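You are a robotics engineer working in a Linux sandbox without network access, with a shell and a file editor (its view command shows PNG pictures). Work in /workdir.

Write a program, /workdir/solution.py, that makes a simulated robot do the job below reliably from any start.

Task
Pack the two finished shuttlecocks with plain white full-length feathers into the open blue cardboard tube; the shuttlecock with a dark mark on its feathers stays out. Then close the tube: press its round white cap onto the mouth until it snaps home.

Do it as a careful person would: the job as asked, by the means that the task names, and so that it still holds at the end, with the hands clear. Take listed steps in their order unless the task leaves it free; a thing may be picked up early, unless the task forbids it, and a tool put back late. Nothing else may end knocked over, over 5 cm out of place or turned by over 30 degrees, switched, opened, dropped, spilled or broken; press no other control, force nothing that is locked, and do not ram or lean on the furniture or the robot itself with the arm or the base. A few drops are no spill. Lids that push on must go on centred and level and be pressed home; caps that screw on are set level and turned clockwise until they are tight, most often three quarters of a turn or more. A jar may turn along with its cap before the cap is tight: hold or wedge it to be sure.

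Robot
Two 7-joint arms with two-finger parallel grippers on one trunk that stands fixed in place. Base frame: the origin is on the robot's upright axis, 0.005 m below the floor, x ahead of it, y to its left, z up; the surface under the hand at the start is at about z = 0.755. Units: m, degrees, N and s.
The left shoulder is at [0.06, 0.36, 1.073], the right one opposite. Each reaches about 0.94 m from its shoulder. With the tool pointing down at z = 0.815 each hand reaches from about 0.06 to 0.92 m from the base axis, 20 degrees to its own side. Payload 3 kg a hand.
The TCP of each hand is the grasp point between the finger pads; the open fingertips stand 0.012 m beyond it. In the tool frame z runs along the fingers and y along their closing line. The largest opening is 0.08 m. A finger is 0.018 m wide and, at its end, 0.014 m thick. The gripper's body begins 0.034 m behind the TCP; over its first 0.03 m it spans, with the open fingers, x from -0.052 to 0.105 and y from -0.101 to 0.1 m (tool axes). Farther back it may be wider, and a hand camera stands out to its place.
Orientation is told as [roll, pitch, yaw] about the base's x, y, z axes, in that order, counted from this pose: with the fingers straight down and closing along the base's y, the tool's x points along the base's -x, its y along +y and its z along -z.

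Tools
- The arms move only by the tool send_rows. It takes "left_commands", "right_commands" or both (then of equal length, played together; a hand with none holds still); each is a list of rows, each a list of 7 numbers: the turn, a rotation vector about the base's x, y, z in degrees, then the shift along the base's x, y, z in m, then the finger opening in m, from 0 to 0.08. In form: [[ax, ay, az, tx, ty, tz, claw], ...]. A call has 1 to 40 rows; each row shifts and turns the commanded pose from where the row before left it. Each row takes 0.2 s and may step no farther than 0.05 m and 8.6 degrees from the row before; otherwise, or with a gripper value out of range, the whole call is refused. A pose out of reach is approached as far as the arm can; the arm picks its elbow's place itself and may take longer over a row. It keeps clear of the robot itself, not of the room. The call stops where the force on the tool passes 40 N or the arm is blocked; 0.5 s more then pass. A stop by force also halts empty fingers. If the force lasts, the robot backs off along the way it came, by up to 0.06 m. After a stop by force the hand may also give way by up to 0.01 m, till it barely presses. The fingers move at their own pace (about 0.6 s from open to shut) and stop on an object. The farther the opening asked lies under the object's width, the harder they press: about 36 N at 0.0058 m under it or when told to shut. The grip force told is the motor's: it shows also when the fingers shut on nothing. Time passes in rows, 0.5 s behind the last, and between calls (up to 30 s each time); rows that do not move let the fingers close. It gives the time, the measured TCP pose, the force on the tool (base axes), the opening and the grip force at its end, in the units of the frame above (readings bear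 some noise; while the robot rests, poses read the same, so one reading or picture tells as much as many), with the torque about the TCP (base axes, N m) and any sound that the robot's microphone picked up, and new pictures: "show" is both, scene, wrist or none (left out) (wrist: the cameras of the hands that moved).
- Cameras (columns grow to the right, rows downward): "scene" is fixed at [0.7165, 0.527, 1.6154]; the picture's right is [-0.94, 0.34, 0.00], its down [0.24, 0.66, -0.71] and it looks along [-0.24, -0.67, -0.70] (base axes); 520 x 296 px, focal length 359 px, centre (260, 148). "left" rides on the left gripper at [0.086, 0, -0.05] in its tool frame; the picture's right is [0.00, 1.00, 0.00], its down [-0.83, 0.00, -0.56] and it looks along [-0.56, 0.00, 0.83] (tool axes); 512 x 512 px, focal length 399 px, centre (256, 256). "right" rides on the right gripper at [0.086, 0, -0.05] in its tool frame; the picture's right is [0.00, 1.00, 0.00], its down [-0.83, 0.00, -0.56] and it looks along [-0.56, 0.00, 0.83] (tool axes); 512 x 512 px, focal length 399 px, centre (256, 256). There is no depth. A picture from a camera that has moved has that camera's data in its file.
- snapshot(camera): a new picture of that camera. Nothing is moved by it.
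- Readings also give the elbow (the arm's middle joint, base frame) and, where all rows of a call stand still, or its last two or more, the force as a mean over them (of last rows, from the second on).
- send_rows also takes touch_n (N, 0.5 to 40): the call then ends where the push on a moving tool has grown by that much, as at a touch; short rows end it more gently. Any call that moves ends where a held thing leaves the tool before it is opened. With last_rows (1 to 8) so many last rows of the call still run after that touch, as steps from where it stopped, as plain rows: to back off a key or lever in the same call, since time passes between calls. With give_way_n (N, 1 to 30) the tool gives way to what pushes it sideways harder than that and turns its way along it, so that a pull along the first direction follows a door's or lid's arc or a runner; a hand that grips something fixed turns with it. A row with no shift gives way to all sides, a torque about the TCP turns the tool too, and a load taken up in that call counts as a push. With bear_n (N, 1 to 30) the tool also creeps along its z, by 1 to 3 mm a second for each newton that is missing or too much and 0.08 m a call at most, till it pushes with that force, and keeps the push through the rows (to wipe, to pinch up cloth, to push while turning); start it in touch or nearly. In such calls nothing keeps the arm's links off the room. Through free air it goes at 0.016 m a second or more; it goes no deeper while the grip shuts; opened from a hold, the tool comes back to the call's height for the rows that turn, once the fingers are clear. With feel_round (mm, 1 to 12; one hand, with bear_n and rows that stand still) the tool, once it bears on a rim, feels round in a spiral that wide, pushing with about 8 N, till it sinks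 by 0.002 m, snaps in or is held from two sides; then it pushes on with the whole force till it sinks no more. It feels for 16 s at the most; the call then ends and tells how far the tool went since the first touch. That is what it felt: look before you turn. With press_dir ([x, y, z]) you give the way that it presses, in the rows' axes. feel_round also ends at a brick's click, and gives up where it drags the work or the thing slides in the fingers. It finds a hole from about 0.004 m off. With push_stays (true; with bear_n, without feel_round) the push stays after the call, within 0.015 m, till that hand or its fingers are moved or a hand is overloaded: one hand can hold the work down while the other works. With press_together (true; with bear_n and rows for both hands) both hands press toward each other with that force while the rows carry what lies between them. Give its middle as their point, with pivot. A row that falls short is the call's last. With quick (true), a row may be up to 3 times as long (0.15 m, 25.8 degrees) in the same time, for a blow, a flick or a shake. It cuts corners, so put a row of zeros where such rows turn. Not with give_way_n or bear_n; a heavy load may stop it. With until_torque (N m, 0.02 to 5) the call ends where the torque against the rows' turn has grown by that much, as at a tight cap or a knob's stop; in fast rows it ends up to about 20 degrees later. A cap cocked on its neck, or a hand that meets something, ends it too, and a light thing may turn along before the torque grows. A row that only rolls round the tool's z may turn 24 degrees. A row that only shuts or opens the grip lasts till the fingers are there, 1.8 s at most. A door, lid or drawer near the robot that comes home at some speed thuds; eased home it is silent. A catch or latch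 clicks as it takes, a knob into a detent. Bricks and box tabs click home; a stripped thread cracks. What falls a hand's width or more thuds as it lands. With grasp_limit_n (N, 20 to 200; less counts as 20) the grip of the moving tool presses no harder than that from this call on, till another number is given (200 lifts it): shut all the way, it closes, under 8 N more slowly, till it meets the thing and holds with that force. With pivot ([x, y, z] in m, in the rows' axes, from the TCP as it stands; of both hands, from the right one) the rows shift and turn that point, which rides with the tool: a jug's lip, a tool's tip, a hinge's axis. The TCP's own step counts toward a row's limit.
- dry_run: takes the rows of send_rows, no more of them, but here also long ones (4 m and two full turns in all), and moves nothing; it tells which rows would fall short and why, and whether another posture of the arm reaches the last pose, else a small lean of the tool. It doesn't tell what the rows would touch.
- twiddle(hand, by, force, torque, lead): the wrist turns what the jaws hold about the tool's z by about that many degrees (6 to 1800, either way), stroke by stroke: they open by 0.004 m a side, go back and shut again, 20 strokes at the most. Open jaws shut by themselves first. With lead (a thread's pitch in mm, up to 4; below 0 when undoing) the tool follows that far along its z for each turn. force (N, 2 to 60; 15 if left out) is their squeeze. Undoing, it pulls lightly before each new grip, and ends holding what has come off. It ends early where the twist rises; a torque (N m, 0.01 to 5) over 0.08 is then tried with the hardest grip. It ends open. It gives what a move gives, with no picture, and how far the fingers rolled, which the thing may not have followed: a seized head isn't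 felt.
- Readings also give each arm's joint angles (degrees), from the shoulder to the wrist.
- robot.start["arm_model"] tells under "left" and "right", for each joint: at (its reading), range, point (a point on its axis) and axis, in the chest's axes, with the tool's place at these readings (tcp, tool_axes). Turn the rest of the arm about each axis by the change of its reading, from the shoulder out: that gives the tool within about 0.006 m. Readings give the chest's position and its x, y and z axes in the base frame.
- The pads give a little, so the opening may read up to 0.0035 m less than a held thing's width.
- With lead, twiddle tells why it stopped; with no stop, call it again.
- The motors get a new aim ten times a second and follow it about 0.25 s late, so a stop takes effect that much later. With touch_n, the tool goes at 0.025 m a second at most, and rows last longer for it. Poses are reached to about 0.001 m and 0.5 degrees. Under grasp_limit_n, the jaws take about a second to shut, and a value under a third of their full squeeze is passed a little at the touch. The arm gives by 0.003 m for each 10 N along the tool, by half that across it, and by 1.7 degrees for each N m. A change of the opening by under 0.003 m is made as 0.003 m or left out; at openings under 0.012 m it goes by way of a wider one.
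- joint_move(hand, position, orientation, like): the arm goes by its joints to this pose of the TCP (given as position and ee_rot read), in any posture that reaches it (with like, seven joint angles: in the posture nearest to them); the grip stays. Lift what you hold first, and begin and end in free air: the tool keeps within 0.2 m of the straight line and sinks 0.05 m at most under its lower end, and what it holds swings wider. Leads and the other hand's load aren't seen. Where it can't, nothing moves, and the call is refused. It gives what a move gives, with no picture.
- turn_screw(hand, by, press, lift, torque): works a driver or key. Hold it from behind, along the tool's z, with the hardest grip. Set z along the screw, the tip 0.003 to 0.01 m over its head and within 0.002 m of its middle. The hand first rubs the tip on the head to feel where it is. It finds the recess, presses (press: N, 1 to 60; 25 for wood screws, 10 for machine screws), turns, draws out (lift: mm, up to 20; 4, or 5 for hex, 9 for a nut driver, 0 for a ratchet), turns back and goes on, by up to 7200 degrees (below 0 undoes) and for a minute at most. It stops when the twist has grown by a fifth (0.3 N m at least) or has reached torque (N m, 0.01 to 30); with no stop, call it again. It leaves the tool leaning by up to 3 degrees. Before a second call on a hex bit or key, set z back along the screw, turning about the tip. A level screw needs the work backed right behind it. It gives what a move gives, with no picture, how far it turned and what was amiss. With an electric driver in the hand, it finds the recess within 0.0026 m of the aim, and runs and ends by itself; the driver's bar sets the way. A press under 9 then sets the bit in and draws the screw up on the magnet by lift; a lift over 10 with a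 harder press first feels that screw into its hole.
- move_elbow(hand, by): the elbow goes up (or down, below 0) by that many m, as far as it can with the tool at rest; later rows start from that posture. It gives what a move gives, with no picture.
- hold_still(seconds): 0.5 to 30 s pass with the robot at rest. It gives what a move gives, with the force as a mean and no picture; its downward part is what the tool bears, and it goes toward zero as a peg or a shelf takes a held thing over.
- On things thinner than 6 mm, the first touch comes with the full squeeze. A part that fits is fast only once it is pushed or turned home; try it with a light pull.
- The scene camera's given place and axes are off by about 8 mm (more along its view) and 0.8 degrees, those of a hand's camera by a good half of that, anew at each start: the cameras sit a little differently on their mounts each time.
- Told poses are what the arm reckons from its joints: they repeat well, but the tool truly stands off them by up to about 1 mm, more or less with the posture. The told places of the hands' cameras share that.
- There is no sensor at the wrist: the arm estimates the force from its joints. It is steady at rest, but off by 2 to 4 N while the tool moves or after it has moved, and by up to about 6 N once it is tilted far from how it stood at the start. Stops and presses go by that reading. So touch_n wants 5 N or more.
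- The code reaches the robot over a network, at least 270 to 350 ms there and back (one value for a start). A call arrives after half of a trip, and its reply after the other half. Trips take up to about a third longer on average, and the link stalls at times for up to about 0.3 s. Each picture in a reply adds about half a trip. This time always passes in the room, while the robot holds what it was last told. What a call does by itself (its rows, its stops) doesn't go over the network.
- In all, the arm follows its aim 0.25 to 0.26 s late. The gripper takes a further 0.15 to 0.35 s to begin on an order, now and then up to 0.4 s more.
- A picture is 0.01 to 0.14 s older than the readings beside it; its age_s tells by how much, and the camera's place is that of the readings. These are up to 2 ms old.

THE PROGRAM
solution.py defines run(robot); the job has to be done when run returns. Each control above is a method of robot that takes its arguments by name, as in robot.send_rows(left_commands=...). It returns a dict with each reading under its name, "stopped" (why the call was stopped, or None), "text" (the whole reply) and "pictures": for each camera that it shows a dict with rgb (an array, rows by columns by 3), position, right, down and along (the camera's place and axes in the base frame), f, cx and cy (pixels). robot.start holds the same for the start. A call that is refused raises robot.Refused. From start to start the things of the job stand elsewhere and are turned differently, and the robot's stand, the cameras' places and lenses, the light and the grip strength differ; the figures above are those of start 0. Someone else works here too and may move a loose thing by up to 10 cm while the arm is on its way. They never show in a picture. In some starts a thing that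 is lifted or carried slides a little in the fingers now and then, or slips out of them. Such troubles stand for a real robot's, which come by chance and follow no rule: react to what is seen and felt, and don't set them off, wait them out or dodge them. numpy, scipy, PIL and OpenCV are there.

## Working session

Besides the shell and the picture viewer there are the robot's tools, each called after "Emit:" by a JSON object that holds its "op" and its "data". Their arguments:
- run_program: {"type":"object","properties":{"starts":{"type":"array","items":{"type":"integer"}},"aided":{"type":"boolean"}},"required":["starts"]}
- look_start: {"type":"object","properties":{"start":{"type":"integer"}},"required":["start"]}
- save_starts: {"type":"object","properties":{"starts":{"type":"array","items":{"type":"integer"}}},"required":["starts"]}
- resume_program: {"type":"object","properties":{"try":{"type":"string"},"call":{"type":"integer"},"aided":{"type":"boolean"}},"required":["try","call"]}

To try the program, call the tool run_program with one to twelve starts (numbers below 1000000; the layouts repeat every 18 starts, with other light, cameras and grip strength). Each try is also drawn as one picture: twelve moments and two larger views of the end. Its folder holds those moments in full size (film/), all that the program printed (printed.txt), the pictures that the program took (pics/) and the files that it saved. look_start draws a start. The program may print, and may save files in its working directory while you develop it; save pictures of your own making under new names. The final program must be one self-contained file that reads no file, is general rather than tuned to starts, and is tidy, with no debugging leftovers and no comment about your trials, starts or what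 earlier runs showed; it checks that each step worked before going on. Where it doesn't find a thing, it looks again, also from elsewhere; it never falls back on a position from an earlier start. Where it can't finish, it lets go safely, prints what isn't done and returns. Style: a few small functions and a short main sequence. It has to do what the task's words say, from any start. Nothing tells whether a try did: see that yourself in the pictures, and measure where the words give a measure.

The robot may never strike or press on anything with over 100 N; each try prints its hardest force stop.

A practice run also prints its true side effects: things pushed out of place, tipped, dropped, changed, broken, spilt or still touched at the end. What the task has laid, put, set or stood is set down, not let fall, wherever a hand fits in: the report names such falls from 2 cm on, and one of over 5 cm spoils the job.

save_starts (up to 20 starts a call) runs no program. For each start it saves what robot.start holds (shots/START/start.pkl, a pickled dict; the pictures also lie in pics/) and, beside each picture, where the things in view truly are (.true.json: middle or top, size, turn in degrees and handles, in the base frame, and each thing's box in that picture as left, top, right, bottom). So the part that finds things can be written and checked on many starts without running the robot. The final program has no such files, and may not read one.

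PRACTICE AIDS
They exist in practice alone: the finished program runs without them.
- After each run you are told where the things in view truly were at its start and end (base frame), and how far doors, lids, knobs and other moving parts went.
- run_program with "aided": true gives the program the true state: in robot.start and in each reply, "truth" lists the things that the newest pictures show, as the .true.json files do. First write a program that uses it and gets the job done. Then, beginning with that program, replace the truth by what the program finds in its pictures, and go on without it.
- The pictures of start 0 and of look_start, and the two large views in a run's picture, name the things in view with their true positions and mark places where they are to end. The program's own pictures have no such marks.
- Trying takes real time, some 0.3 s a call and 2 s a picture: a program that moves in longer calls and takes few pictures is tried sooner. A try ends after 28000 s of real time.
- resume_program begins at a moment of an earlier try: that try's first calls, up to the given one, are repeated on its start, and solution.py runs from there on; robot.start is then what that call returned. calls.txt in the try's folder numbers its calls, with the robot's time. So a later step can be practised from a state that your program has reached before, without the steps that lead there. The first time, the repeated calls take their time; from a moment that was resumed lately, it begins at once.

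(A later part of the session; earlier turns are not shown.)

```bash
cd /workdir; sed -n 801,1200p solution.py
```

```text
            cell.things, searched = distinct(cell.things + found), len(views)
            sure = [thing.kind for thing in cell.things if not cell.doubts(thing)]
            if "cap" in sure and len(sure) - sure.count("cap") >= SHUTTLECOCKS - cell.packed:
                return
    if not tube_found:
        raise Setback("the tube is nowhere to be seen")


# ---------------------------------------------------------------- reaching for things

def carry_height(cell, thing):
    return cell.tube.top[2] + 0.05 if thing.kind == "cap" and not thing.upturned else cell.safe_height


def at_tube(cell, arm, thing, pitch):
    return cell.stance(arm, cell.tube.top + 0.015 * UP, pitch, carry_height(cell, thing), thing)


def routes_to_tube(cell, thing):
    """An arm, a pose to take a thing in, and a pose in which it is upright over the tube."""
    point = thing.top - GRIP_DEPTH * thing.axis * (thing.kind != "cap")
    for arm, pitch in product(cell.arms, range(-50, 51, 5)):
        if thing.kind == "lying":
            side = np.sign(pitch + 0.1)
            grasp = Pose(point, pitch - side * LYING_TILT, bearing(-side * thing.axis))
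        elif -45 <= pitch <= 0 and not thing.upturned and not thing.askew:
            grasp = cell.stance(arm, point, pitch, carry_height(cell, thing), thing)
        else:
            continue
        yield arm, grasp, at_tube(cell, arm, thing, pitch)


def routes_to_bench(cell, thing, skew):
    """The same for laying a fallen thing where it is handier, or for standing an upturned cap on its edge."""
    turns = {skew, -skew, 180 + skew, 180 - skew}  # of the hand against the way the thing leans
    if thing.askew:
        for arm, spot, pitch in product(cell.arms, cell.free_spots(thing, CAP_HEIGHT), range(-40, 11, 10)):
            release = cell.stance(arm, spot, pitch, carry_height(cell, thing), thing)
            yield from ((arm, Pose(thing.top, pitch, turned_yaw(thing, turn)), release) for turn in turns)
    if thing.upturned:
        for arm, spot, yaw in product(cell.arms, cell.free_spots(thing, CAP_RADIUS), range(-120, 121, 20)):
            yield arm, cell.stance(arm, thing.top, -25, cell.safe_height, thing), Pose(spot, 65, yaw)
    places = [lying(spot, yaw) for spot in cell.free_spots(thing, LYING_HEIGHT) for yaw in (-80, -40, 0, 40, 80)]
    if thing.kind == "lying" and places:
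        goal = min(places, key=lambda place: min(effort(cell, thing, route) for route in routes_to_tube(cell, place)))
        for arm, pitch, turn in product(cell.arms, range(-30, 31, 10), turns):
            yield arm, by_cork(thing, pitch, turn), by_cork(goal, pitch, turn)


def turned_yaw(thing, turn):
    return bearing(heading(bearing(thing.axis) + turn))


def by_cork(shuttlecock, pitch, turn):
    cork = shuttlecock.top - CORK_MIDDLE * shuttlecock.axis
    return Pose(cork + 0.003 * UP, pitch, turned_yaw(shuttlecock, turn))


def hovering(thing, grasp):
    """The pose from which the hand has its last look at a thing."""
    return backed(grasp, 0.06 if thing.kind == "standing" else 0.085)


def effort(cell, thing, route):
    return sum(cell.strain(route[0], pose, carry_height(cell, thing), thing) for pose in route[1:])


def plan(cell, thing):
    """The easiest route for a thing that the arm can follow."""
    lift = carry_height(cell, thing)
    for routes in [routes_to_tube(cell, thing)] + [routes_to_bench(cell, thing, skew) for skew in (0, 25, 45)]:
        possible = [route for route in routes if effort(cell, thing, route) < np.inf]
        for arm, grasp, release in sorted(possible, key=lambda route: effort(cell, thing, route))[:20]:
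            cell.use(arm)
            near = hovering(thing, grasp)
            if arm.can_follow(arm.raised(near, lift), near, grasp, at_height(grasp, lift), at_height(release, lift),
                              release):
                return arm, grasp, release
    cell.doubted.append(thing.top)
    raise Setback("neither hand can take the next thing to the tube")


def look_past_tube(cell, arm):
    """A new view, which has to show that the tube still stands where it did."""
    view = arm.look()
    if tube_has_moved(view, cell.tube):
        raise Setback("the tube has been moved")
    return view


def find_again(cell, view, thing):
    """A thing as a close view shows it; what else the view shows is noted too."""
    if cell.is_on_tube(thing):
        fresh = [cap for cap in [fit_cap(view, thing, 0.008)] if cap.score > 0.4]
    else:
        fresh = find_things(view, cell.bench, [thing])
    others = [old._replace(score=0.0) for old in cell.things if old is not thing]
    cell.things = distinct(fresh + others)
    alike = [new for new in fresh if (new.kind == "cap") == (thing.kind == "cap")
             and all(np.linalg.norm(new.top - other.top) > 0.03 for other in others)]
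    if not alike:
        cell.doubted.append(thing.top)
        raise Setback("a thing is no longer where it was seen")
    return min(alike, key=lambda new: apart(new.top, thing.top))


def approach(cell, thing):
    """Bring an open hand close over a thing and look again, following the thing if it has been moved."""
    for _ in range(4):
        arm, grasp, release = plan(cell, thing)
        near, height = hovering(thing, grasp), cell.tube.top[2] + 0.07
        arm.travel(arm.raised(near, height), height)
        look_past_tube(cell, cell.arms[1])
        arm.move(near)
        old, thing = thing, find_again(cell, look_past_tube(cell, arm), thing)
        grasp = grasp._replace(point=grasp.point + thing.top - old.top)
        if lies_alike(thing, old) and effort(cell, thing, (arm, grasp)) < np.inf:
            return arm, thing, grasp, release
    raise Setback("a thing was seen somewhere else at every look")


def carry_to_tube(cell, arm, thing, upright):
    """Bring the held thing upright over the tube's mouth, following the tube if it has been moved."""
    height = carry_height(cell, thing)
    for _ in range(4):
        pose = at_tube(cell, arm, thing, upright)
        if cell.strain(arm, pose, height, thing) == np.inf:
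            break
        lookout = pose._replace(pitch=min(upright, 0))  # the camera has to see past the held thing
        arm.travel(at_height(lookout, height), height)
        view = arm.look()
        held = Thing(thing.kind, arm.tcp + 0.002 * UP)
        hidden = grown(covered(view, held, CAP_SHAPE if thing.kind == "cap" else FEATHERS + CORK), 15)
        tube = fit_tube(view, cell.tube.top, hidden)
        if tube.score < 0.25:
            tube = seek_tube(cell, arm, pose)
        cell.tube = tube._replace(axis=UP)
        if not arm.holding:
            raise Setback("the held thing has slipped out")
        if apart(pose.point, tube.top) < 0.008:
            over = pose._replace(point=np.append(tube.top[:2], height))
            arm.move(over)
            return over
    raise Setback("the tube cannot be reached with this grasp")


def set_down(cell, arm, pose, height=None):
    """Carry the held thing at a height to a pose, and lower it until it touches."""
    arm.travel(at_height(pose, pose.point[2] + 0.015), height or cell.safe_height)
    arm.shift(-0.022 * UP, step=0.002, touch_n=6)


def seek_tube(cell, arm, pose):
    """Find the tube from farther back, looking past the held thing on either side."""
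    for aside in (0.08, -0.08):
        spot = pose.point + aside * heading(pose.yaw + 90) + 0.03 * heading(pose.yaw)
        arm.move(backed(Pose(spot, np.clip(pose.pitch, -40, -25), pose.yaw), 0.2))
        tube = fit_tube(arm.look(), cell.tube.top)
        if tube.score > 0.4:
            return tube
    raise Setback("the tube is no longer where it was seen")


# ---------------------------------------------------------------- the steps of the job

def look_at_mouth(cell, arm):
    """Draw the open hand back from the tube's mouth and see how it is left."""
    arm.move(backed(arm.pose, 0.03), backed(Pose(cell.tube.top, np.clip(arm.pose.pitch, -38, -25), arm.pose.yaw), 0.08))
    return see_tube(arm.look(), cell.tube.top)


def pack_shuttlecock(cell):
    if not cell.mouth_clear:
        raise Setback("the mouth of the tube is not clear")
    arm, shuttlecock, grasp, release = approach(cell, cell.seen("standing", "lying")[0])
    arm.move(grasp, step=0.015)
    if release.point[2] < cell.tube.top[2]:
        arm.grip(2 * CORK_RADIUS + 0.002)
        set_down(cell, arm, release)
        arm.set_claw(OPEN)
        raise Setback("a fallen shuttlecock had to be laid where the hand can take it")
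    arm.grip(GRIP_WIDTH)
    try:
        over = carry_to_tube(cell, arm, shuttlecock, release.pitch)
        arm.move(at_height(over, cell.tube.top[2] + 0.019), step=0.012)
    except Setback:
        arm.stay(3)
        cell.slipped_at_mouth += not arm.holding and apart(arm.tcp, cell.tube.top) < 0.08
        raise
    arm.set_claw(OPEN)
    if not look_at_mouth(cell, arm)[2]:
        cell.slipped_at_mouth += 1
        raise Setback("the shuttlecock was not seen to go down the tube")
    cell.packed += 1


def take_cap(arm, cap, grasp):
    """The cap barely fits between the open fingers, so they come down beside it and slide round it."""
    tilt = np.radians(abs(grasp.pitch))
    over_top = (0.0122 * np.cos(tilt) + 0.009 * np.sin(tilt) + FINGER_GAP - CAP_HEIGHT) * UP
    ahead, across = heading(grasp.yaw), heading(grasp.yaw + 90)
    arm.open_wide()
    arm.move(grasp._replace(point=cap.top + over_top - 0.03 * ahead + 0.02 * UP))
    if arm.shift((-0.02 if cap.askew else -0.035) * UP, step=0.0015, touch_n=6):
        arm.shift(FINGER_GAP * UP)
    seen = cap
    for slides in range(5):
        fit = fit_cap(arm.look(), cap._replace(top=seen.top), 0.012)
        if fit.score > 0.22 and abs((fit.top + over_top - arm.tcp)[2]) < 0.007:
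            seen = fit
        elif slides or cap.askew:  # before the first slide, half of the cap may be out of view
            break
        way = seen.top + over_top - arm.tcp
        if np.linalg.norm(way[:2]) < 0.003:
            arm.shift(-0.012 * UP, step=0.001, touch_n=6)
            return arm.grip(2 * CAP_RADIUS)
        arm.shift(across * (way @ across))
        arm.shift(ahead * (way @ ahead), step=0.004)
        if cap.askew:
            return arm.grip(2 * CAP_RADIUS)
    raise Setback("the cap did not come between the fingers")


def turn_over(cell, arm, release):
    """Stand the held cap on its edge, lean it past the upright on the bench, and let it settle hollow side down."""
    drag = 0.021 * heading(release.yaw)
    set_down(cell, arm, release._replace(point=release.point - drag))
    arm.shift(drag, step=0.001, bear_n=10, press_dir=[0, 0, -1])
    arm.shift(0.0035 * UP)
    arm.open_wide()
    leave_cap(arm)


def lay_flat(cell, arm, cap, release):
    """Lay down a cap that is held askew; a second touch with open fingers levels it."""
    set_down(cell, arm, release, carry_height(cell, cap))
    arm.open_wide()
    arm.shift(-0.015 * UP, step=0.002, touch_n=6)
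    leave_cap(arm)


def leave_cap(arm):
    """Lift the open fingers off the cap, then close them a little: a cap stuck between them shows as held."""
    arm.shift(0.09 * UP, step=0.005)
    arm.set_claw(0.06)


def seating(cap, tube):
    """Where the cap's lower edge is from the tube's mouth: the offset across the tube, and the height."""
    offset = cap.top - CAP_HEIGHT * cap.axis - tube.top
    return offset - tube.axis * (offset @ tube.axis), offset @ tube.axis


def is_seated(cap, tube, slack=0.0):
    across, height = seating(cap, tube)
    highest = height + CAP_RADIUS * np.linalg.norm(cap.axis - tube.axis)
    return np.linalg.norm(across) < 0.002 + slack and -CAP_HEIGHT - slack < highest < -0.004 + slack


def seat_cap(cell, arm):
    """Centre and level the held cap over the mouth by sight, and ease it down over the rim."""
    in_hand, misses, descents = np.zeros(3), 0, 0
    for _ in range(50):
        view = arm.look()
        cap = fit_cap(view, Thing("cap", arm.tcp + in_hand), 0.008)
        tube = fit_tube(view, cell.tube.top, grown(covered(view, cap, CAP_SHAPE), 5))
        if not arm.holding or cap.score < 0.35 or tube.score < 0.08 or descents > 6:
            break
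        if is_seated(cap, tube):
            cell.tube = tube._replace(axis=UP)
            return
        in_hand, (across, height) = cap.top - arm.tcp, seating(cap, tube)
        lean = np.degrees((cap.axis - tube.axis) @ heading(arm.pose.yaw))
        levelled = arm.pose._replace(pitch=arm.pose.pitch - lean)
        if height < 0.0015:
            arm.shift((0.006 - height) * UP, step=0.004)
        elif abs(lean) > 2.5 and arm.stretch(levelled) < STRETCHED:
            arm.move(levelled)
        elif height > 0.007 or np.linalg.norm(across) > 0.0015:
            arm.shift((0.004 - height) * UP - across, step=0.01)
        elif np.linalg.norm(across) > 0.00032 + 0.00003 * misses:
            arm.nudge(-across / 2)
            misses += 1
        else:
            arm.stay(12, bear_n=8, press_dir=[0, 0, -1])
            misses, descents = 0, descents + 1
    raise Setback("the cap did not go over the rim")


def press_cap(cell, arm):
    """Press on the middle of the seated cap until it snaps home, then see that it sits right."""
    arm.open_wide()
    arm.shift((cell.tube.top[2] + 0.03 - arm.tcp[2]) * UP, step=0.01)
    above = arm.pose._replace(point=cell.tube.top + 0.03 * UP)
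    arm.set_claw(0.03)
    for force in (30, 35):
        arm.move(above)
        arm.shift(-0.036 * UP, step=0.0015, touch_n=force)
        if arm.heard_snap:
            break
    arm.shift(0.03 * UP)
    arm.set_claw(OPEN)
    _, cap, _ = look_at_mouth(cell, arm)
    if cap is None or cap.askew:
        raise Setback("the cap does not sit on the tube")
    if not any(arm.heard_snap for arm in cell.arms):
        raise Setback("the cap has not snapped home")


def close_tube(cell):
    if not cell.seen("cap"):
        raise Setback("the cap is nowhere to be seen")
    arm, cap, grasp, release = approach(cell, cell.seen("cap")[0])
    if cap.askew or not cell.is_on_tube(cap):
        take_cap(arm, cap, grasp)
        if cap.upturned:
            turn_over(cell, arm, release)
            raise Setback("the cap lay hollow side up and had to be turned over")
        if cap.askew:
            lay_flat(cell, arm, cap, release)
            raise Setback("the cap lay askew on the tube and had to be taken off")
        carry_to_tube(cell, arm, cap, release.pitch)
        seat_cap(cell, arm)
    press_cap(cell, arm)


def let_go(cell):
    """Put whatever the working hand holds back where it was taken, and open the hand."""
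    arm = cell.arms[0]
    arm.stay(3)
    if arm.holding:
        with suppress(Setback):
            set_down(cell, arm, arm.gripped_at)
        arm.open_wide()
    arm.set_claw(OPEN)


def advance(cell):
    """Do the next step of the job; tells whether it was the last."""
    survey(cell)
    if cell.packed < SHUTTLECOCKS and cell.seen("standing", "lying"):
        pack_shuttlecock(cell)
        return False
    if cell.packed + cell.slipped_at_mouth < SHUTTLECOCKS:
        raise Setback("a plain shuttlecock is nowhere to be seen")
    close_tube(cell)
    return True


def run(robot):
    cell, closed, setbacks = Cell(robot), False, 0
    while not closed and setbacks < MOST_SETBACKS:
        try:
            closed = advance(cell)
        except (Setback, robot.Refused) as setback:
            print(f"Setback: {setback}")
            setbacks += 1
            let_go(cell)
    with suppress(Setback):
        cell.withdraw(cell.arms[0])
    if closed:
        print("Done: the plain shuttlecocks are in the tube and the cap has snapped home.")
    else:
        print(f"Not done: {cell.packed} of {SHUTTLECOCKS} shuttlecocks are packed and the tube is not closed.")
```

Emit:
{"op": "run_program", "data": {"starts": [5004,5005,5006,5007,5008,5009,5010,5011,5012,5013,5014,5015]}}

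```text
start 5004: the program ran to its end; ended at 178 s after 85 calls; force stops 0; side effects: none; picture: runs/078_start5004/film.png
truly, at the start (base frame, m): shuttlecock middle [0.488, 0.161, 0.786], turned -38.0 degrees; shuttlecock tube middle [0.775, -0.131, 0.858], turned 76.0 degrees; shuttlecock middle [0.567, -0.033, 0.786], turned -56.0 degrees
truly, at the end (base frame, m): shuttlecock tube middle [0.776, -0.131, 0.858], turned 76.0 degrees
Done: the plain shuttlecocks are in the tube and the cap has snapped home.

start 5005: the program ran to its end; ended at 339 s after 151 calls; force stops 0; side effects: none; picture: runs/078_start5005/film.png
truly, at the start (base frame, m): shuttlecock middle [0.463, 0.105, 0.793], turned 24.0 degrees; shuttlecock tube middle [0.857, -0.013, 0.866], turned -84.0 degrees; shuttlecock middle [0.772, -0.146, 0.793], turned 131.0 degrees
truly, at the end (base frame, m): shuttlecock tube middle [0.857, -0.013, 0.866], turned -84.0 degrees
Setback: stopped in row 8 (right hand): the held thing left the tool; the commanded pose is now the measured one
Setback: the cap lay hollow side up and had to be turned over
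Done: the plain shuttlecocks are in the tube and the cap has snapped home.

start 5006: the program ran to its end; ended at 178 s after 86 calls; force stops 0; side effects: none; picture: runs/078_start5006/film.png
truly, at the start (base frame, m): shuttlecock middle [0.43, 0.256, 0.791], turned 131.0 degrees; shuttlecock tube middle [0.578, 0.183, 0.864], turned -19.0 degrees; shuttlecock middle [0.448, 0.06, 0.791], turned 173.0 degrees
truly, at the end (base frame, m): shuttlecock tube middle [0.579, 0.183, 0.864], turned -19.0 degrees; tube cap middle [0.579, 0.183, 0.975], turned -73.0 degrees
Done: the plain shuttlecocks are in the tube and the cap has snapped home.

start 5007: the program ran to its end; ended at 175 s after 87 calls; force stops 0; side effects: none; picture: runs/078_start5007/film.png
truly, at the start (base frame, m): shuttlecock middle [0.483, 0.223, 0.785], turned -126.0 degrees; shuttlecock tube middle [0.657, -0.078, 0.857], turned -131.0 degrees; shuttlecock middle [0.496, 0.063, 0.785], turned -26.0 degrees; spoilt feather middle [0.65, 0.262, 0.749], turned -90.0 degrees; waste tray middle [0.683, 0.247, 0.76], turned -90.0 degrees
truly, at the end (base frame, m): shuttlecock tube middle [0.657, -0.077, 0.857], turned -131.0 degrees
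Done: the plain shuttlecocks are in the tube and the cap has snapped home.

start 5008: the program ran to its end; ended at 185 s after 87 calls; force stops 0; side effects: none; picture: runs/078_start5008/film.png
truly, at the start (base frame, m): shuttlecock middle [0.598, 0.12, 0.801], turned 12.0 degrees; shuttlecock tube middle [0.644, -0.099, 0.873], turned 175.0 degrees; shuttlecock middle [0.517, 0.024, 0.801], turned -101.0 degrees
truly, at the end (base frame, m): shuttlecock tube middle [0.644, -0.099, 0.873], turned 175.0 degrees; feather middle [0.533, -0.435, 0.777], turned 171.0 degrees; feather middle [0.505, -0.422, 0.769], turned -126.0 degrees; feather middle [0.528, -0.469, 0.77], turned -144.0 degrees; feather middle [0.557, -0.436, 0.778], turned -179.0 degrees; feather middle [0.534, -0.417, 0.776], turned 154.0 degrees; feather middle [0.538, -0.468, 0.77], turned -149.0 degrees; feather middle [0.536, -0.444, 0.771], turned 122.0 degrees; feather middle [0.521, -0.465, 0.761], turned -173.0 degrees
Done: the plain shuttlecocks are in the tube and the cap has snapped home.

start 5009: the program ran to its end; ended at 186 s after 89 calls; force stops 0; side effects: none; picture: runs/078_start5009/film.png
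truly, at the start (base frame, m): shuttlecock middle [0.53, 0.206, 0.802], turned -69.0 degrees; shuttlecock tube middle [0.754, -0.218, 0.875], turned 20.0 degrees; shuttlecock middle [0.455, -0.095, 0.802], turned -147.0 degrees; feather middle [0.539, -0.353, 0.762], turned -60.0 degrees; tube cap middle [0.582, -0.258, 0.767], turned -96.0 degrees; stalk frame middle [0.631, -0.479, 0.779], turned 87.0 degrees; feather middle [0.539, -0.463, 0.767], turned 115.0 degrees; feather middle [0.536, -0.472, 0.769], turned 114.0 degrees; feather middle [0.568, -0.458, 0.762], turned 136.0 degrees; feather middle [0.563, -0.469, 0.763], turned 129.0 degrees
truly, at the end (base frame, m): shuttlecock tube middle [0.755, -0.217, 0.875], turned 20.0 degrees; feather middle [0.521, -0.53, 0.778], turned 169.0 degrees; feather middle [0.523, -0.513, 0.777], turned 151.0 degrees; feather middle [0.494, -0.516, 0.77], turned -129.0 degrees; feather middle [0.512, -0.493, 0.771], turned 147.0 degrees; feather middle [0.545, -0.532, 0.779], turned 178.0 degrees; feather middle [0.539, -0.503, 0.774], turned -160.0 degrees; feather middle [0.524, -0.54, 0.772], turned 120.0 degrees; feather middle [0.499, -0.495, 0.762], turned 180.0 degrees; feather middle [0.531, -0.491, 0.77], turned 172.0 degrees; feather middle [0.501, -0.515, 0.762], turned -174.0 degrees; feather middle [0.547, -0.529, 0.774], turned 145.0 degrees; feather middle [0.558, -0.524, 0.776], turned 166.0 degrees; feather middle [0.505, -0.527, 0.763], turned -176.0 degrees; feather middle [0.509, -0.467, 0.762], turned 161.0 degrees; feather middle [0.544, -0.515, 0.769], turned -164.0 degrees
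Done: the plain shuttlecocks are in the tube and the cap has snapped home.

start 5010: the program ran to its end; ended at 187 s after 85 calls; force stops 0; side effects: none; picture: runs/078_start5010/film.png
truly, at the start (base frame, m): shuttlecock middle [0.699, 0.107, 0.8], turned -1.0 degrees; shuttlecock tube middle [0.796, -0.058, 0.872], turned -74.0 degrees; shuttlecock middle [0.512, -0.083, 0.8], turned 140.0 degrees
truly, at the end (base frame, m): shuttlecock tube middle [0.797, -0.057, 0.872], turned -73.0 degrees
Done: the plain shuttlecocks are in the tube and the cap has snapped home.

start 5011: the program ran to its end; ended at 170 s after 90 calls; force stops 0; side effects: none; picture: runs/078_start5011/film.png
truly, at the start (base frame, m): shuttlecock middle [0.436, 0.275, 0.793], turned 155.0 degrees; shuttlecock tube middle [0.622, 0.153, 0.865], turned -113.0 degrees; shuttlecock middle [0.434, 0.036, 0.793], turned 52.0 degrees
truly, at the end (base frame, m): shuttlecock tube middle [0.622, 0.153, 0.865], turned -113.0 degrees
Done: the plain shuttlecocks are in the tube and the cap has snapped home.

start 5012: the program ran to its end; ended at 205 s after 97 calls; force stops 0; side effects: none; picture: runs/078_start5012/film.png
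truly, at the start (base frame, m): shuttlecock middle [0.537, 0.093, 0.801], turned -155.0 degrees; shuttlecock tube middle [0.774, 0.032, 0.873], turned -48.0 degrees; shuttlecock middle [0.63, 0.125, 0.801], turned 177.0 degrees
truly, at the end (base frame, m): shuttlecock tube middle [0.775, 0.032, 0.873], turned -48.0 degrees
Done: the plain shuttlecocks are in the tube and the cap has snapped home.

start 5013: the program ran to its end; ended at 183 s after 86 calls; force stops 0; side effects: none; picture: runs/078_start5013/film.png
truly, at the start (base frame, m): shuttlecock middle [0.412, 0.118, 0.791], turned 152.0 degrees; shuttlecock tube middle [0.821, 0.02, 0.864], turned -93.0 degrees; shuttlecock middle [0.514, 0.205, 0.791], turned -21.0 degrees
truly, at the end (base frame, m): shuttlecock tube middle [0.821, 0.02, 0.864], turned -93.0 degrees
Done: the plain shuttlecocks are in the tube and the cap has snapped home.

start 5014: the program ran to its end; ended at 191 s after 90 calls; force stops 0; side effects: none; picture: runs/078_start5014/film.png
truly, at the start (base frame, m): shuttlecock middle [0.701, 0.312, 0.799], turned 29.0 degrees; shuttlecock tube middle [0.658, 0.115, 0.871], turned 115.0 degrees; shuttlecock middle [0.693, 0.218, 0.799], turned 95.0 degrees
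truly, at the end (base frame, m): shuttlecock tube middle [0.659, 0.115, 0.871], turned 115.0 degrees; feather middle [0.501, -0.413, 0.774], turned 172.0 degrees; feather middle [0.497, -0.447, 0.767], turned -143.0 degrees; feather middle [0.525, -0.413, 0.775], turned -178.0 degrees; feather middle [0.507, -0.446, 0.768], turned -148.0 degrees; feather middle [0.473, -0.401, 0.767], turned -125.0 degrees; feather middle [0.505, -0.422, 0.769], turned 123.0 degrees; feather middle [0.502, -0.395, 0.774], turned 154.0 degrees; feather middle [0.49, -0.443, 0.758], turned -173.0 degrees; feather middle [0.508, -0.428, 0.766], turned 162.0 degrees; feather middle [0.53, -0.44, 0.766], turned 171.0 degrees; feather middle [0.538, -0.404, 0.772], turned 169.0 degrees; feather middle [0.527, -0.41, 0.771], turned 149.0 degrees; feather middle [0.517, -0.385, 0.771], turned -157.0 degrees; feather middle [0.493, -0.427, 0.759], turned -175.0 degrees; feather middle [0.53, -0.416, 0.766], turned -173.0 degrees
Done: the plain shuttlecocks are in the tube and the cap has snapped home.

start 5015: the program ran to its end; ended at 194 s after 96 calls; force stops 0; side effects: none; picture: runs/078_start5015/film.png
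truly, at the start (base frame, m): shuttlecock middle [0.575, 0.201, 0.785], turned -56.0 degrees; shuttlecock tube middle [0.792, 0.061, 0.857], turned -125.0 degrees; shuttlecock middle [0.446, 0.012, 0.785], turned 171.0 degrees
truly, at the end (base frame, m): shuttlecock tube middle [0.793, 0.06, 0.857], turned -125.0 degrees
Done: the plain shuttlecocks are in the tube and the cap has snapped home.
```

Emit:
{"op": "run_program", "data": {"starts": [5016,5017,5018,5019,5020,5021,5022,5023,5024,5025,5026,5027]}}

```text
start 5016: the program ran to its end; ended at 187 s after 90 calls; force stops 0; side effects: none; picture: runs/079_start5016/film.png
truly, at the start (base frame, m): shuttlecock middle [0.648, 0.025, 0.792], turned 66.0 degrees; shuttlecock tube middle [0.71, -0.107, 0.864], turned -30.0 degrees; shuttlecock middle [0.573, -0.08, 0.792], turned 63.0 degrees
truly, at the end (base frame, m): shuttlecock tube middle [0.71, -0.106, 0.864], turned -30.0 degrees; feather middle [0.541, -0.492, 0.768], turned 168.0 degrees
Done: the plain shuttlecocks are in the tube and the cap has snapped home.

start 5017: the program ran to its end; ended at 206 s after 95 calls; force stops 0; side effects: none; picture: runs/079_start5017/film.png
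truly, at the start (base frame, m): shuttlecock middle [0.489, 0.102, 0.801], turned -60.0 degrees; shuttlecock tube middle [0.606, 0.185, 0.874], turned 69.0 degrees; shuttlecock middle [0.477, 0.217, 0.801], turned 160.0 degrees
truly, at the end (base frame, m): shuttlecock tube middle [0.606, 0.185, 0.874], turned 69.0 degrees; tube cap middle [0.606, 0.185, 0.985], turned -80.0 degrees
Done: the plain shuttlecocks are in the tube and the cap has snapped home.

start 5018: the program ran to its end; ended at 190 s after 94 calls; force stops 0; side effects: none; picture: runs/079_start5018/film.png
truly, at the start (base frame, m): shuttlecock middle [0.676, 0.133, 0.793], turned 141.0 degrees; shuttlecock tube middle [0.685, -0.02, 0.866], turned -164.0 degrees; shuttlecock middle [0.5, 0.101, 0.793], turned -84.0 degrees
truly, at the end (base frame, m): shuttlecock tube middle [0.685, -0.019, 0.866], turned -164.0 degrees
Done: the plain shuttlecocks are in the tube and the cap has snapped home.

start 5019: the program ran to its end; ended at 179 s after 85 calls; force stops 0; side effects: none; picture: runs/079_start5019/film.png
truly, at the start (base frame, m): shuttlecock middle [0.476, 0.322, 0.792], turned 48.0 degrees; shuttlecock tube middle [0.724, 0.039, 0.865], turned -17.0 degrees; shuttlecock middle [0.428, -0.041, 0.792], turned -55.0 degrees; stalk frame middle [0.673, -0.322, 0.769], turned 96.0 degrees; feather middle [0.579, -0.32, 0.758], turned 124.0 degrees; feather middle [0.578, -0.329, 0.759], turned 123.0 degrees; feather middle [0.563, -0.211, 0.752], turned -52.0 degrees; stalk frame middle [0.674, -0.332, 0.767], turned 96.0 degrees; feather middle [0.607, -0.31, 0.752], turned 144.0 degrees; feather middle [0.583, -0.326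, 0.755], turned 178.0 degrees; feather middle [0.604, -0.322, 0.754], turned 138.0 degrees; feather middle [0.585, -0.359, 0.764], turned -152.0 degrees; feather middle [0.608, -0.377, 0.766], turned 174.0 degrees; feather middle [0.584, -0.342, 0.757], turned 144.0 degrees; feather middle [0.571, -0.371, 0.767], turned 159.0 degrees; feather middle [0.576, -0.349, 0.761], turned -179.0 degrees
truly, at the end (base frame, m): shuttlecock tube middle [0.724, 0.039, 0.865], turned -17.0 degrees
Done: the plain shuttlecocks are in the tube and the cap has snapped home.

start 5020: the program ran to its end; ended at 330 s after 152 calls; force stops 0; side effects: none; picture: runs/079_start5020/film.png
truly, at the start (base frame, m): shuttlecock middle [0.75, -0.057, 0.798], turned -13.0 degrees; shuttlecock tube middle [0.84, 0.075, 0.871], turned 97.0 degrees; shuttlecock middle [0.472, 0.165, 0.798], turned 120.0 degrees
truly, at the end (base frame, m): shuttlecock tube middle [0.84, 0.075, 0.871], turned 97.0 degrees; feather middle [0.547, -0.451, 0.774], turned 170.0 degrees; feather middle [0.52, -0.438, 0.766], turned -128.0 degrees
Setback: stopped in row 11 (left hand): the held thing left the tool; the commanded pose is now the measured one
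Setback: the cap lay hollow side up and had to be turned over
Done: the plain shuttlecocks are in the tube and the cap has snapped home.

start 5021: the program ran to its end; ended at 180 s after 89 calls; force stops 0; side effects: none; picture: runs/079_start5021/film.png
truly, at the start (base frame, m): shuttlecock middle [0.527, -0.013, 0.784], turned -154.0 degrees; shuttlecock tube middle [0.731, -0.256, 0.856], turned 157.0 degrees; shuttlecock middle [0.64, 0.005, 0.784], turned -137.0 degrees
truly, at the end (base frame, m): shuttlecock tube middle [0.732, -0.256, 0.856], turned 157.0 degrees
Done: the plain shuttlecocks are in the tube and the cap has snapped home.

start 5022: the program ran to its end; ended at 190 s after 89 calls; force stops 0; side effects: none; picture: runs/079_start5022/film.png
truly, at the start (base frame, m): shuttlecock middle [0.488, 0.162, 0.787], turned -38.0 degrees; shuttlecock tube middle [0.775, -0.131, 0.86], turned 76.0 degrees; shuttlecock middle [0.567, -0.033, 0.787], turned -56.0 degrees; stalk frame middle [0.646, -0.342, 0.764], turned 92.0 degrees; feather middle [0.543, -0.224, 0.747], turned -56.0 degrees; feather middle [0.552, -0.333, 0.753], turned 120.0 degrees; feather middle [0.551, -0.343, 0.754], turned 119.0 degrees; stalk frame middle [0.646, -0.352, 0.762], turned 92.0 degrees; feather middle [0.581, -0.326, 0.747], turned 140.0 degrees; tube cap middle [0.578, -0.148, 0.752], turned -91.0 degrees; feather middle [0.577, -0.338, 0.749], turned 134.0 degrees; feather middle [0.556, -0.34, 0.75], turned 174.0 degrees; feather middle [0.556, -0.374, 0.759], turned -156.0 degrees; feather middle [0.555, -0.356, 0.752], turned 141.0 degrees; feather middle [0.577, -0.393, 0.761], turned 170.0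 degrees
truly, at the end (base frame, m): shuttlecock tube middle [0.776, -0.131, 0.86], turned 76.0 degrees
Done: the plain shuttlecocks are in the tube and the cap has snapped home.

start 5023: the program ran to its end; ended at 190 s after 89 calls; force stops 0; side effects: none; picture: runs/079_start5023/film.png
truly, at the start (base frame, m): shuttlecock middle [0.463, 0.105, 0.786], turned 24.0 degrees; shuttlecock tube middle [0.857, -0.013, 0.858], turned -84.0 degrees; shuttlecock middle [0.772, -0.146, 0.786], turned 131.0 degrees
truly, at the end (base frame, m): shuttlecock tube middle [0.857, -0.013, 0.858], turned -84.0 degrees
Done: the plain shuttlecocks are in the tube and the cap has snapped home.

start 5024: the program ran to its end; ended at 179 s after 93 calls; force stops 0; side effects: none; picture: runs/079_start5024/film.png
truly, at the start (base frame, m): shuttlecock middle [0.43, 0.256, 0.794], turned 131.0 degrees; shuttlecock tube middle [0.578, 0.183, 0.866], turned -19.0 degrees; shuttlecock middle [0.448, 0.06, 0.794], turned 173.0 degrees
truly, at the end (base frame, m): shuttlecock tube middle [0.579, 0.183, 0.866], turned -19.0 degrees; tube cap middle [0.579, 0.183, 0.977], turned -74.0 degrees
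Done: the plain shuttlecocks are in the tube and the cap has snapped home.

start 5025: the program ran to its end; ended at 179 s after 91 calls; force stops 0; side effects: none; picture: runs/079_start5025/film.png
truly, at the start (base frame, m): shuttlecock middle [0.483, 0.223, 0.799], turned -126.0 degrees; shuttlecock tube middle [0.656, -0.078, 0.871], turned -131.0 degrees; shuttlecock middle [0.496, 0.063, 0.799], turned -26.0 degrees
truly, at the end (base frame, m): shuttlecock tube middle [0.657, -0.078, 0.871], turned -131.0 degrees
Done: the plain shuttlecocks are in the tube and the cap has snapped home.

start 5026: the program ran to its end; ended at 175 s after 91 calls; force stops 0; side effects: none; picture: runs/079_start5026/film.png
truly, at the start (base frame, m): shuttlecock middle [0.598, 0.12, 0.783], turned 12.0 degrees; shuttlecock tube middle [0.644, -0.099, 0.856], turned 175.0 degrees; shuttlecock middle [0.517, 0.024, 0.783], turned -101.0 degrees
truly, at the end (base frame, m): shuttlecock tube middle [0.644, -0.099, 0.856], turned 175.0 degrees
Done: the plain shuttlecocks are in the tube and the cap has snapped home.

start 5027: the program ran to its end; ended at 191 s after 91 calls; force stops 0; side effects: none; picture: runs/079_start5027/film.png
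truly, at the start (base frame, m): shuttlecock middle [0.53, 0.206, 0.784], turned -69.0 degrees; shuttlecock tube middle [0.754, -0.218, 0.857], turned 20.0 degrees; shuttlecock middle [0.455, -0.095, 0.784], turned -147.0 degrees
truly, at the end (base frame, m): shuttlecock tube middle [0.755, -0.217, 0.857], turned 19.0 degrees
Done: the plain shuttlecocks are in the tube and the cap has snapped home.
```

```bash
cd /workdir; cat dev/end2.py; python3 dev/end2.py 'runs/078_*'; cp dev/m.png dev/m078.png; ls runs/078_start5005 runs/078_start5005/film
```

```text
import sys,glob,cv2,numpy as np
ims=[]
for p in sys.argv[1:]:
  for d in sorted(glob.glob(p)):
    f=cv2.imread(sorted(glob.glob(d+'/film/*'))[-1]); g=cv2.imread(sorted(glob.glob(d+'/pics/*.png'))[-1])
    g=cv2.resize(g,(200,200),interpolation=cv2.INTER_AREA); cv2.putText(g,d.split('start')[-1],(4,16),0,0.55,(0,255,255),2)
    ims.append(np.hstack([cv2.resize(f,(352,200),interpolation=cv2.INTER_AREA),g]))
while len(ims)%3: ims.append(ims[0]*0)
cv2.imwrite('/workdir/dev/m.png',np.vstack([np.hstack(ims[i:i+3]) for i in range(0,len(ims),3)]))
runs/078_start5005:
calls.txt
film
film.png
pics
printed.txt
solution.py

runs/078_start5005/film:
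00_0s.png
01_19s.png
02_37s.png
03_59s.png
04_82s.png
05_104s.png
06_142s.png
07_174s.png
08_204s.png
09_244s.png
10_289s.png
11_339s.png
```

```bash
cd /workdir; python3 dev/end2.py 'runs/079_*'; cp dev/m.png dev/m079.png; cmp solution.py runs/079_start5027/solution.py && echo same
```

```text
same
```

View /workdir/dev/m078.png

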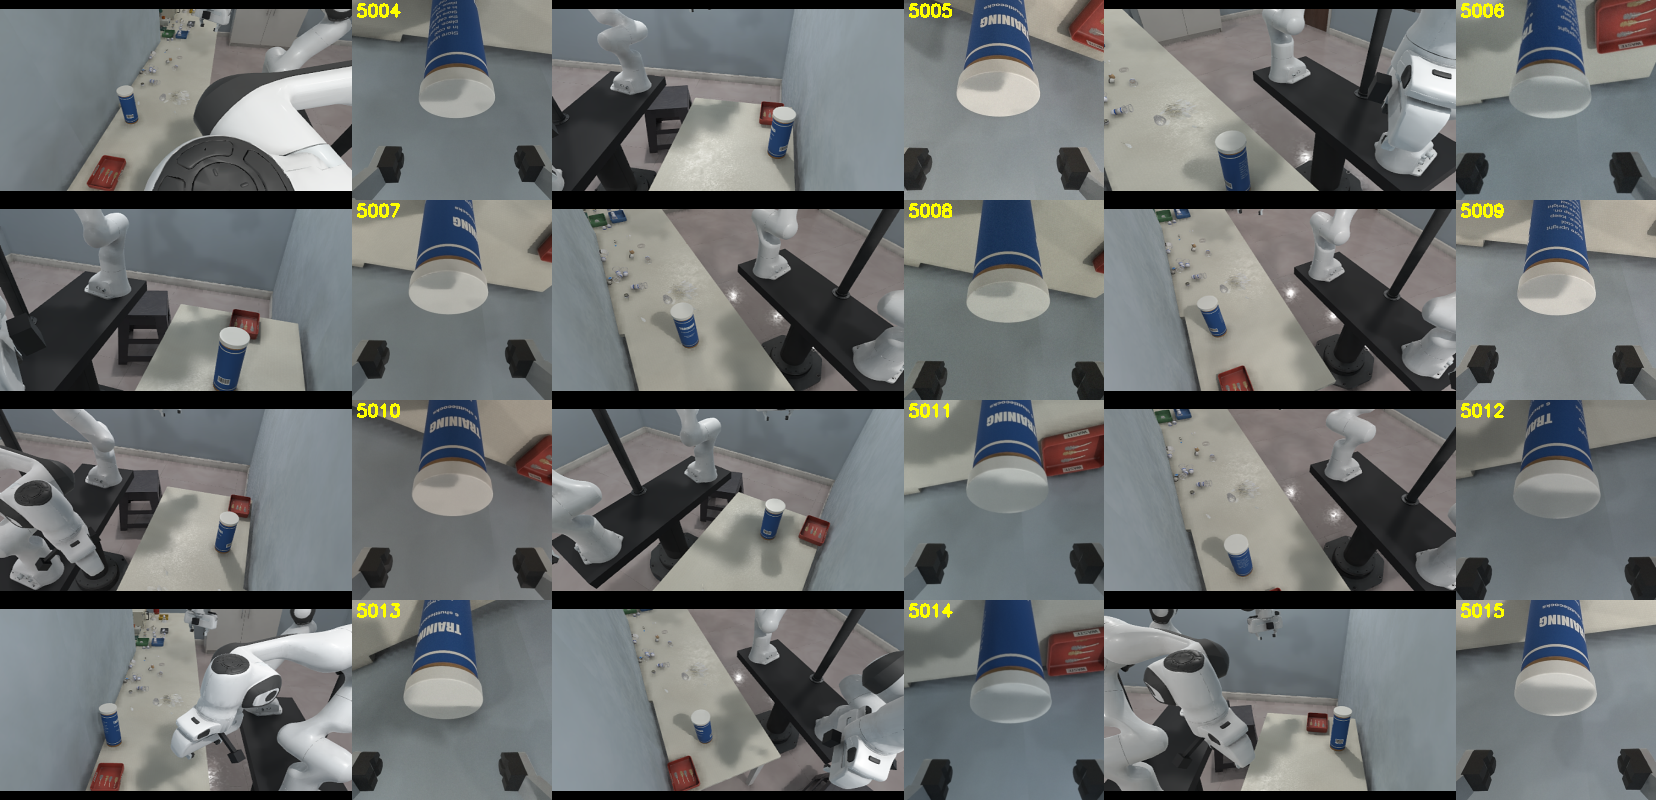

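View /workdir/dev/m079.png

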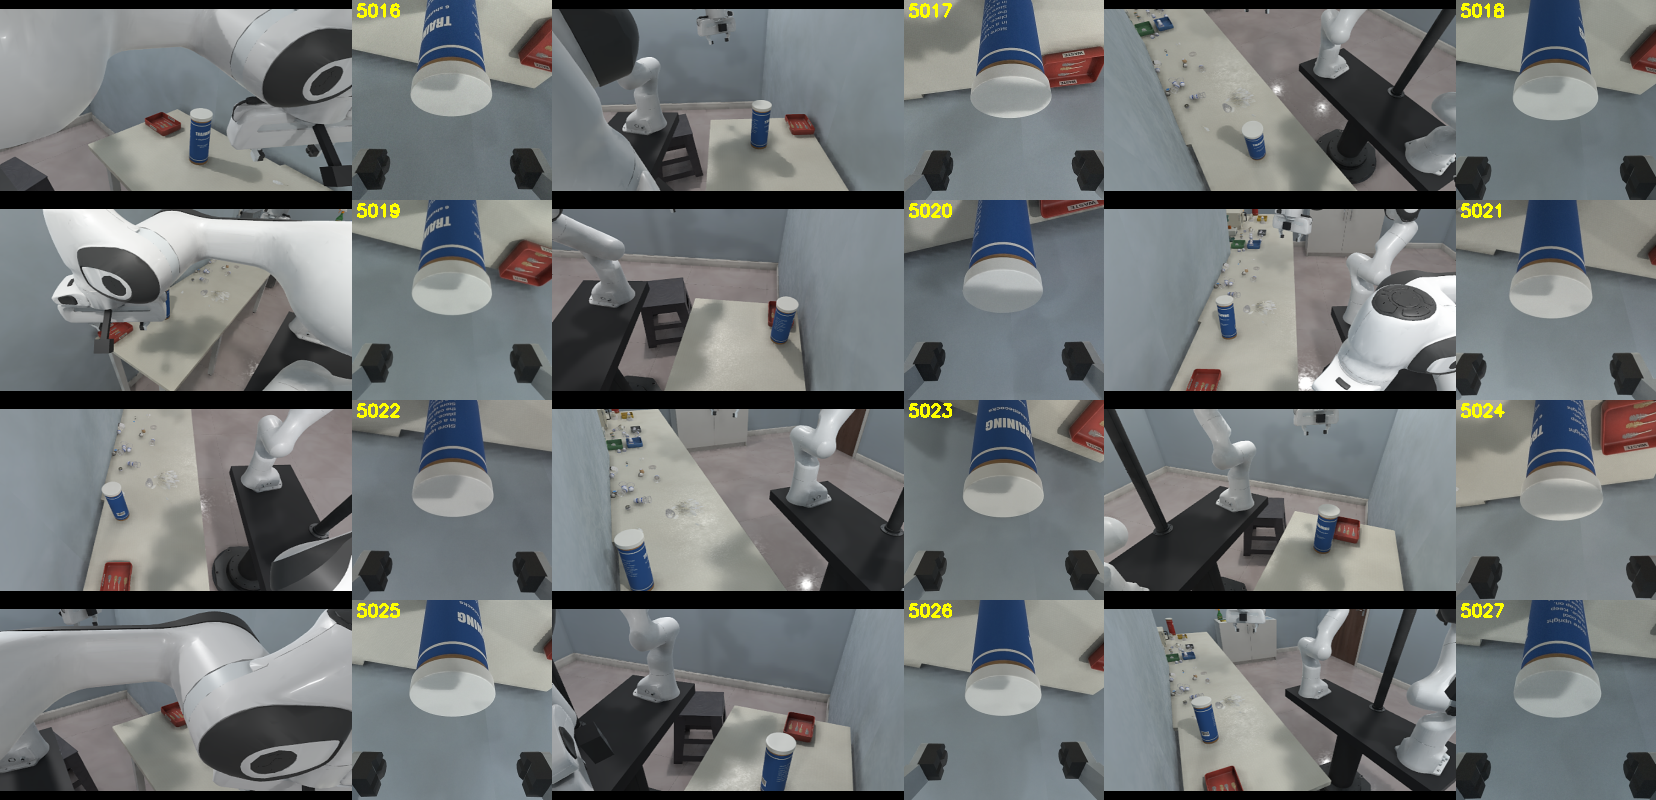

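View /workdir/runs/079_start5020/film.png

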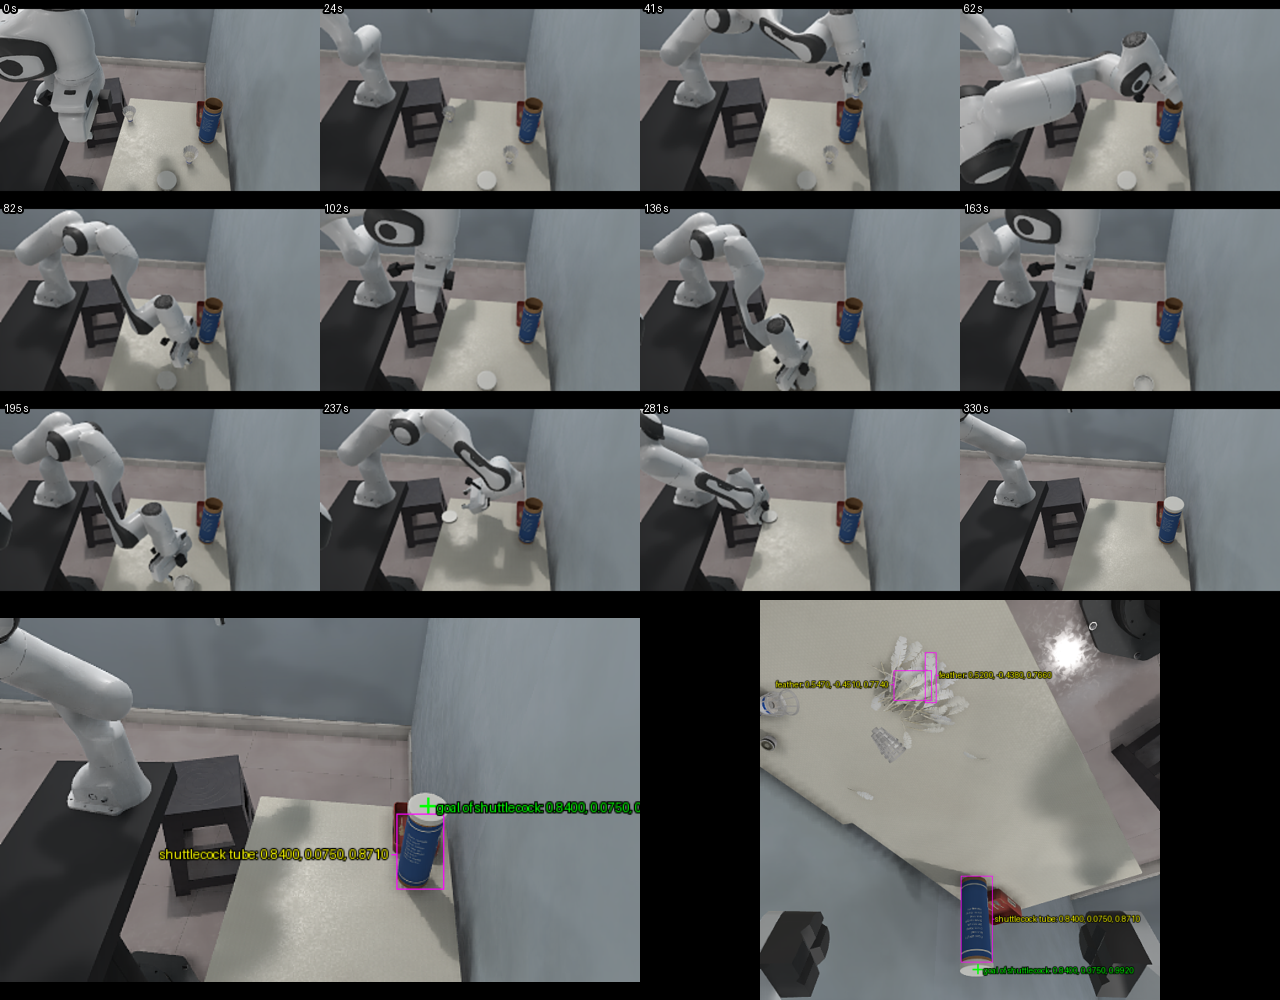

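```bash
cd /workdir; for s in runs/078_start5005 runs/079_start5020; do echo $s; grep -n -i -B3 -A3 "left the tool" $s/calls.txt | cut -c1-220; done; sed -n 55,75p runs/079_start5020/calls.txt | cut -c1-200; cat dev/all.py
```

```text
runs/078_start5005
runs/079_start5020
55 117.3 s send_rows
56 117.6 s snapshot
57 119.9 s send_rows
58 120.2 s snapshot
59 123.6 s send_rows
60 127.6 s send_rows
61 130.2 s send_rows
62 131.6 s send_rows
63 135.8 s send_rows
64 136.8 s send_rows
65 137.1 s snapshot
66 138.9 s send_rows
67 141.3 s send_rows
68 141.6 s snapshot
69 144.8 s send_rows
70 147.0 s send_rows
71 150.1 s send_rows
72 151.5 s send_rows
73 153.8 s send_rows
74 156.8 s send_rows
75 157.1 s snapshot
import sys,glob,cv2,numpy as np
fs=sorted(glob.glob(sys.argv[1]+'/pics/*.png'))[3:][int(sys.argv[2]):int(sys.argv[3])]
S=int(sys.argv[4]); n=1600//S
ims=[]
for f in fs:
    g=cv2.resize(cv2.imread(f),(S,S),interpolation=cv2.INTER_AREA); cv2.putText(g,f.split('/')[-1][:-4],(4,14),0,0.45,(0,255,255),1); ims.append(g)
while len(ims)%n: ims.append(ims[0]*0)
cv2.imwrite('/workdir/dev/m.png',np.vstack([np.hstack(ims[i:i+n]) for i in range(0,len(ims),n)]))
```

View /workdir/runs/078_start5005/film.png

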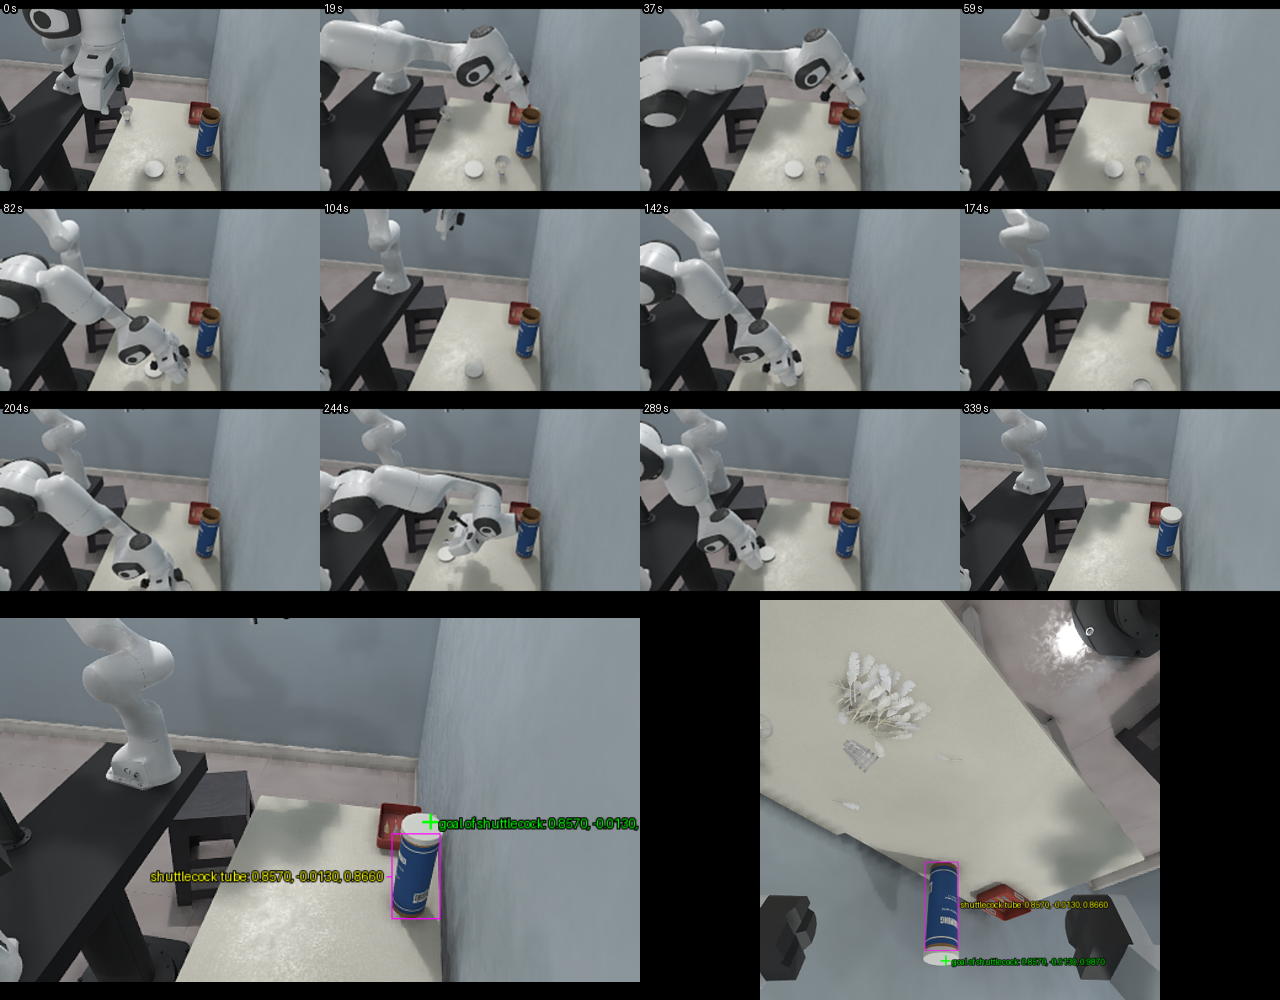

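```bash
cd /workdir; grep -n -E "open\(|pickle|truth|imwrite|np\.save|np\.load|sleep" solution.py; cmp solution.py runs/078_start5004/solution.py && cmp solution.py runs/079_start5027/solution.py && echo "solution.py is the file that was run"
```

```text
561:    def wide_open(self):
solution.py is the file that was run
```

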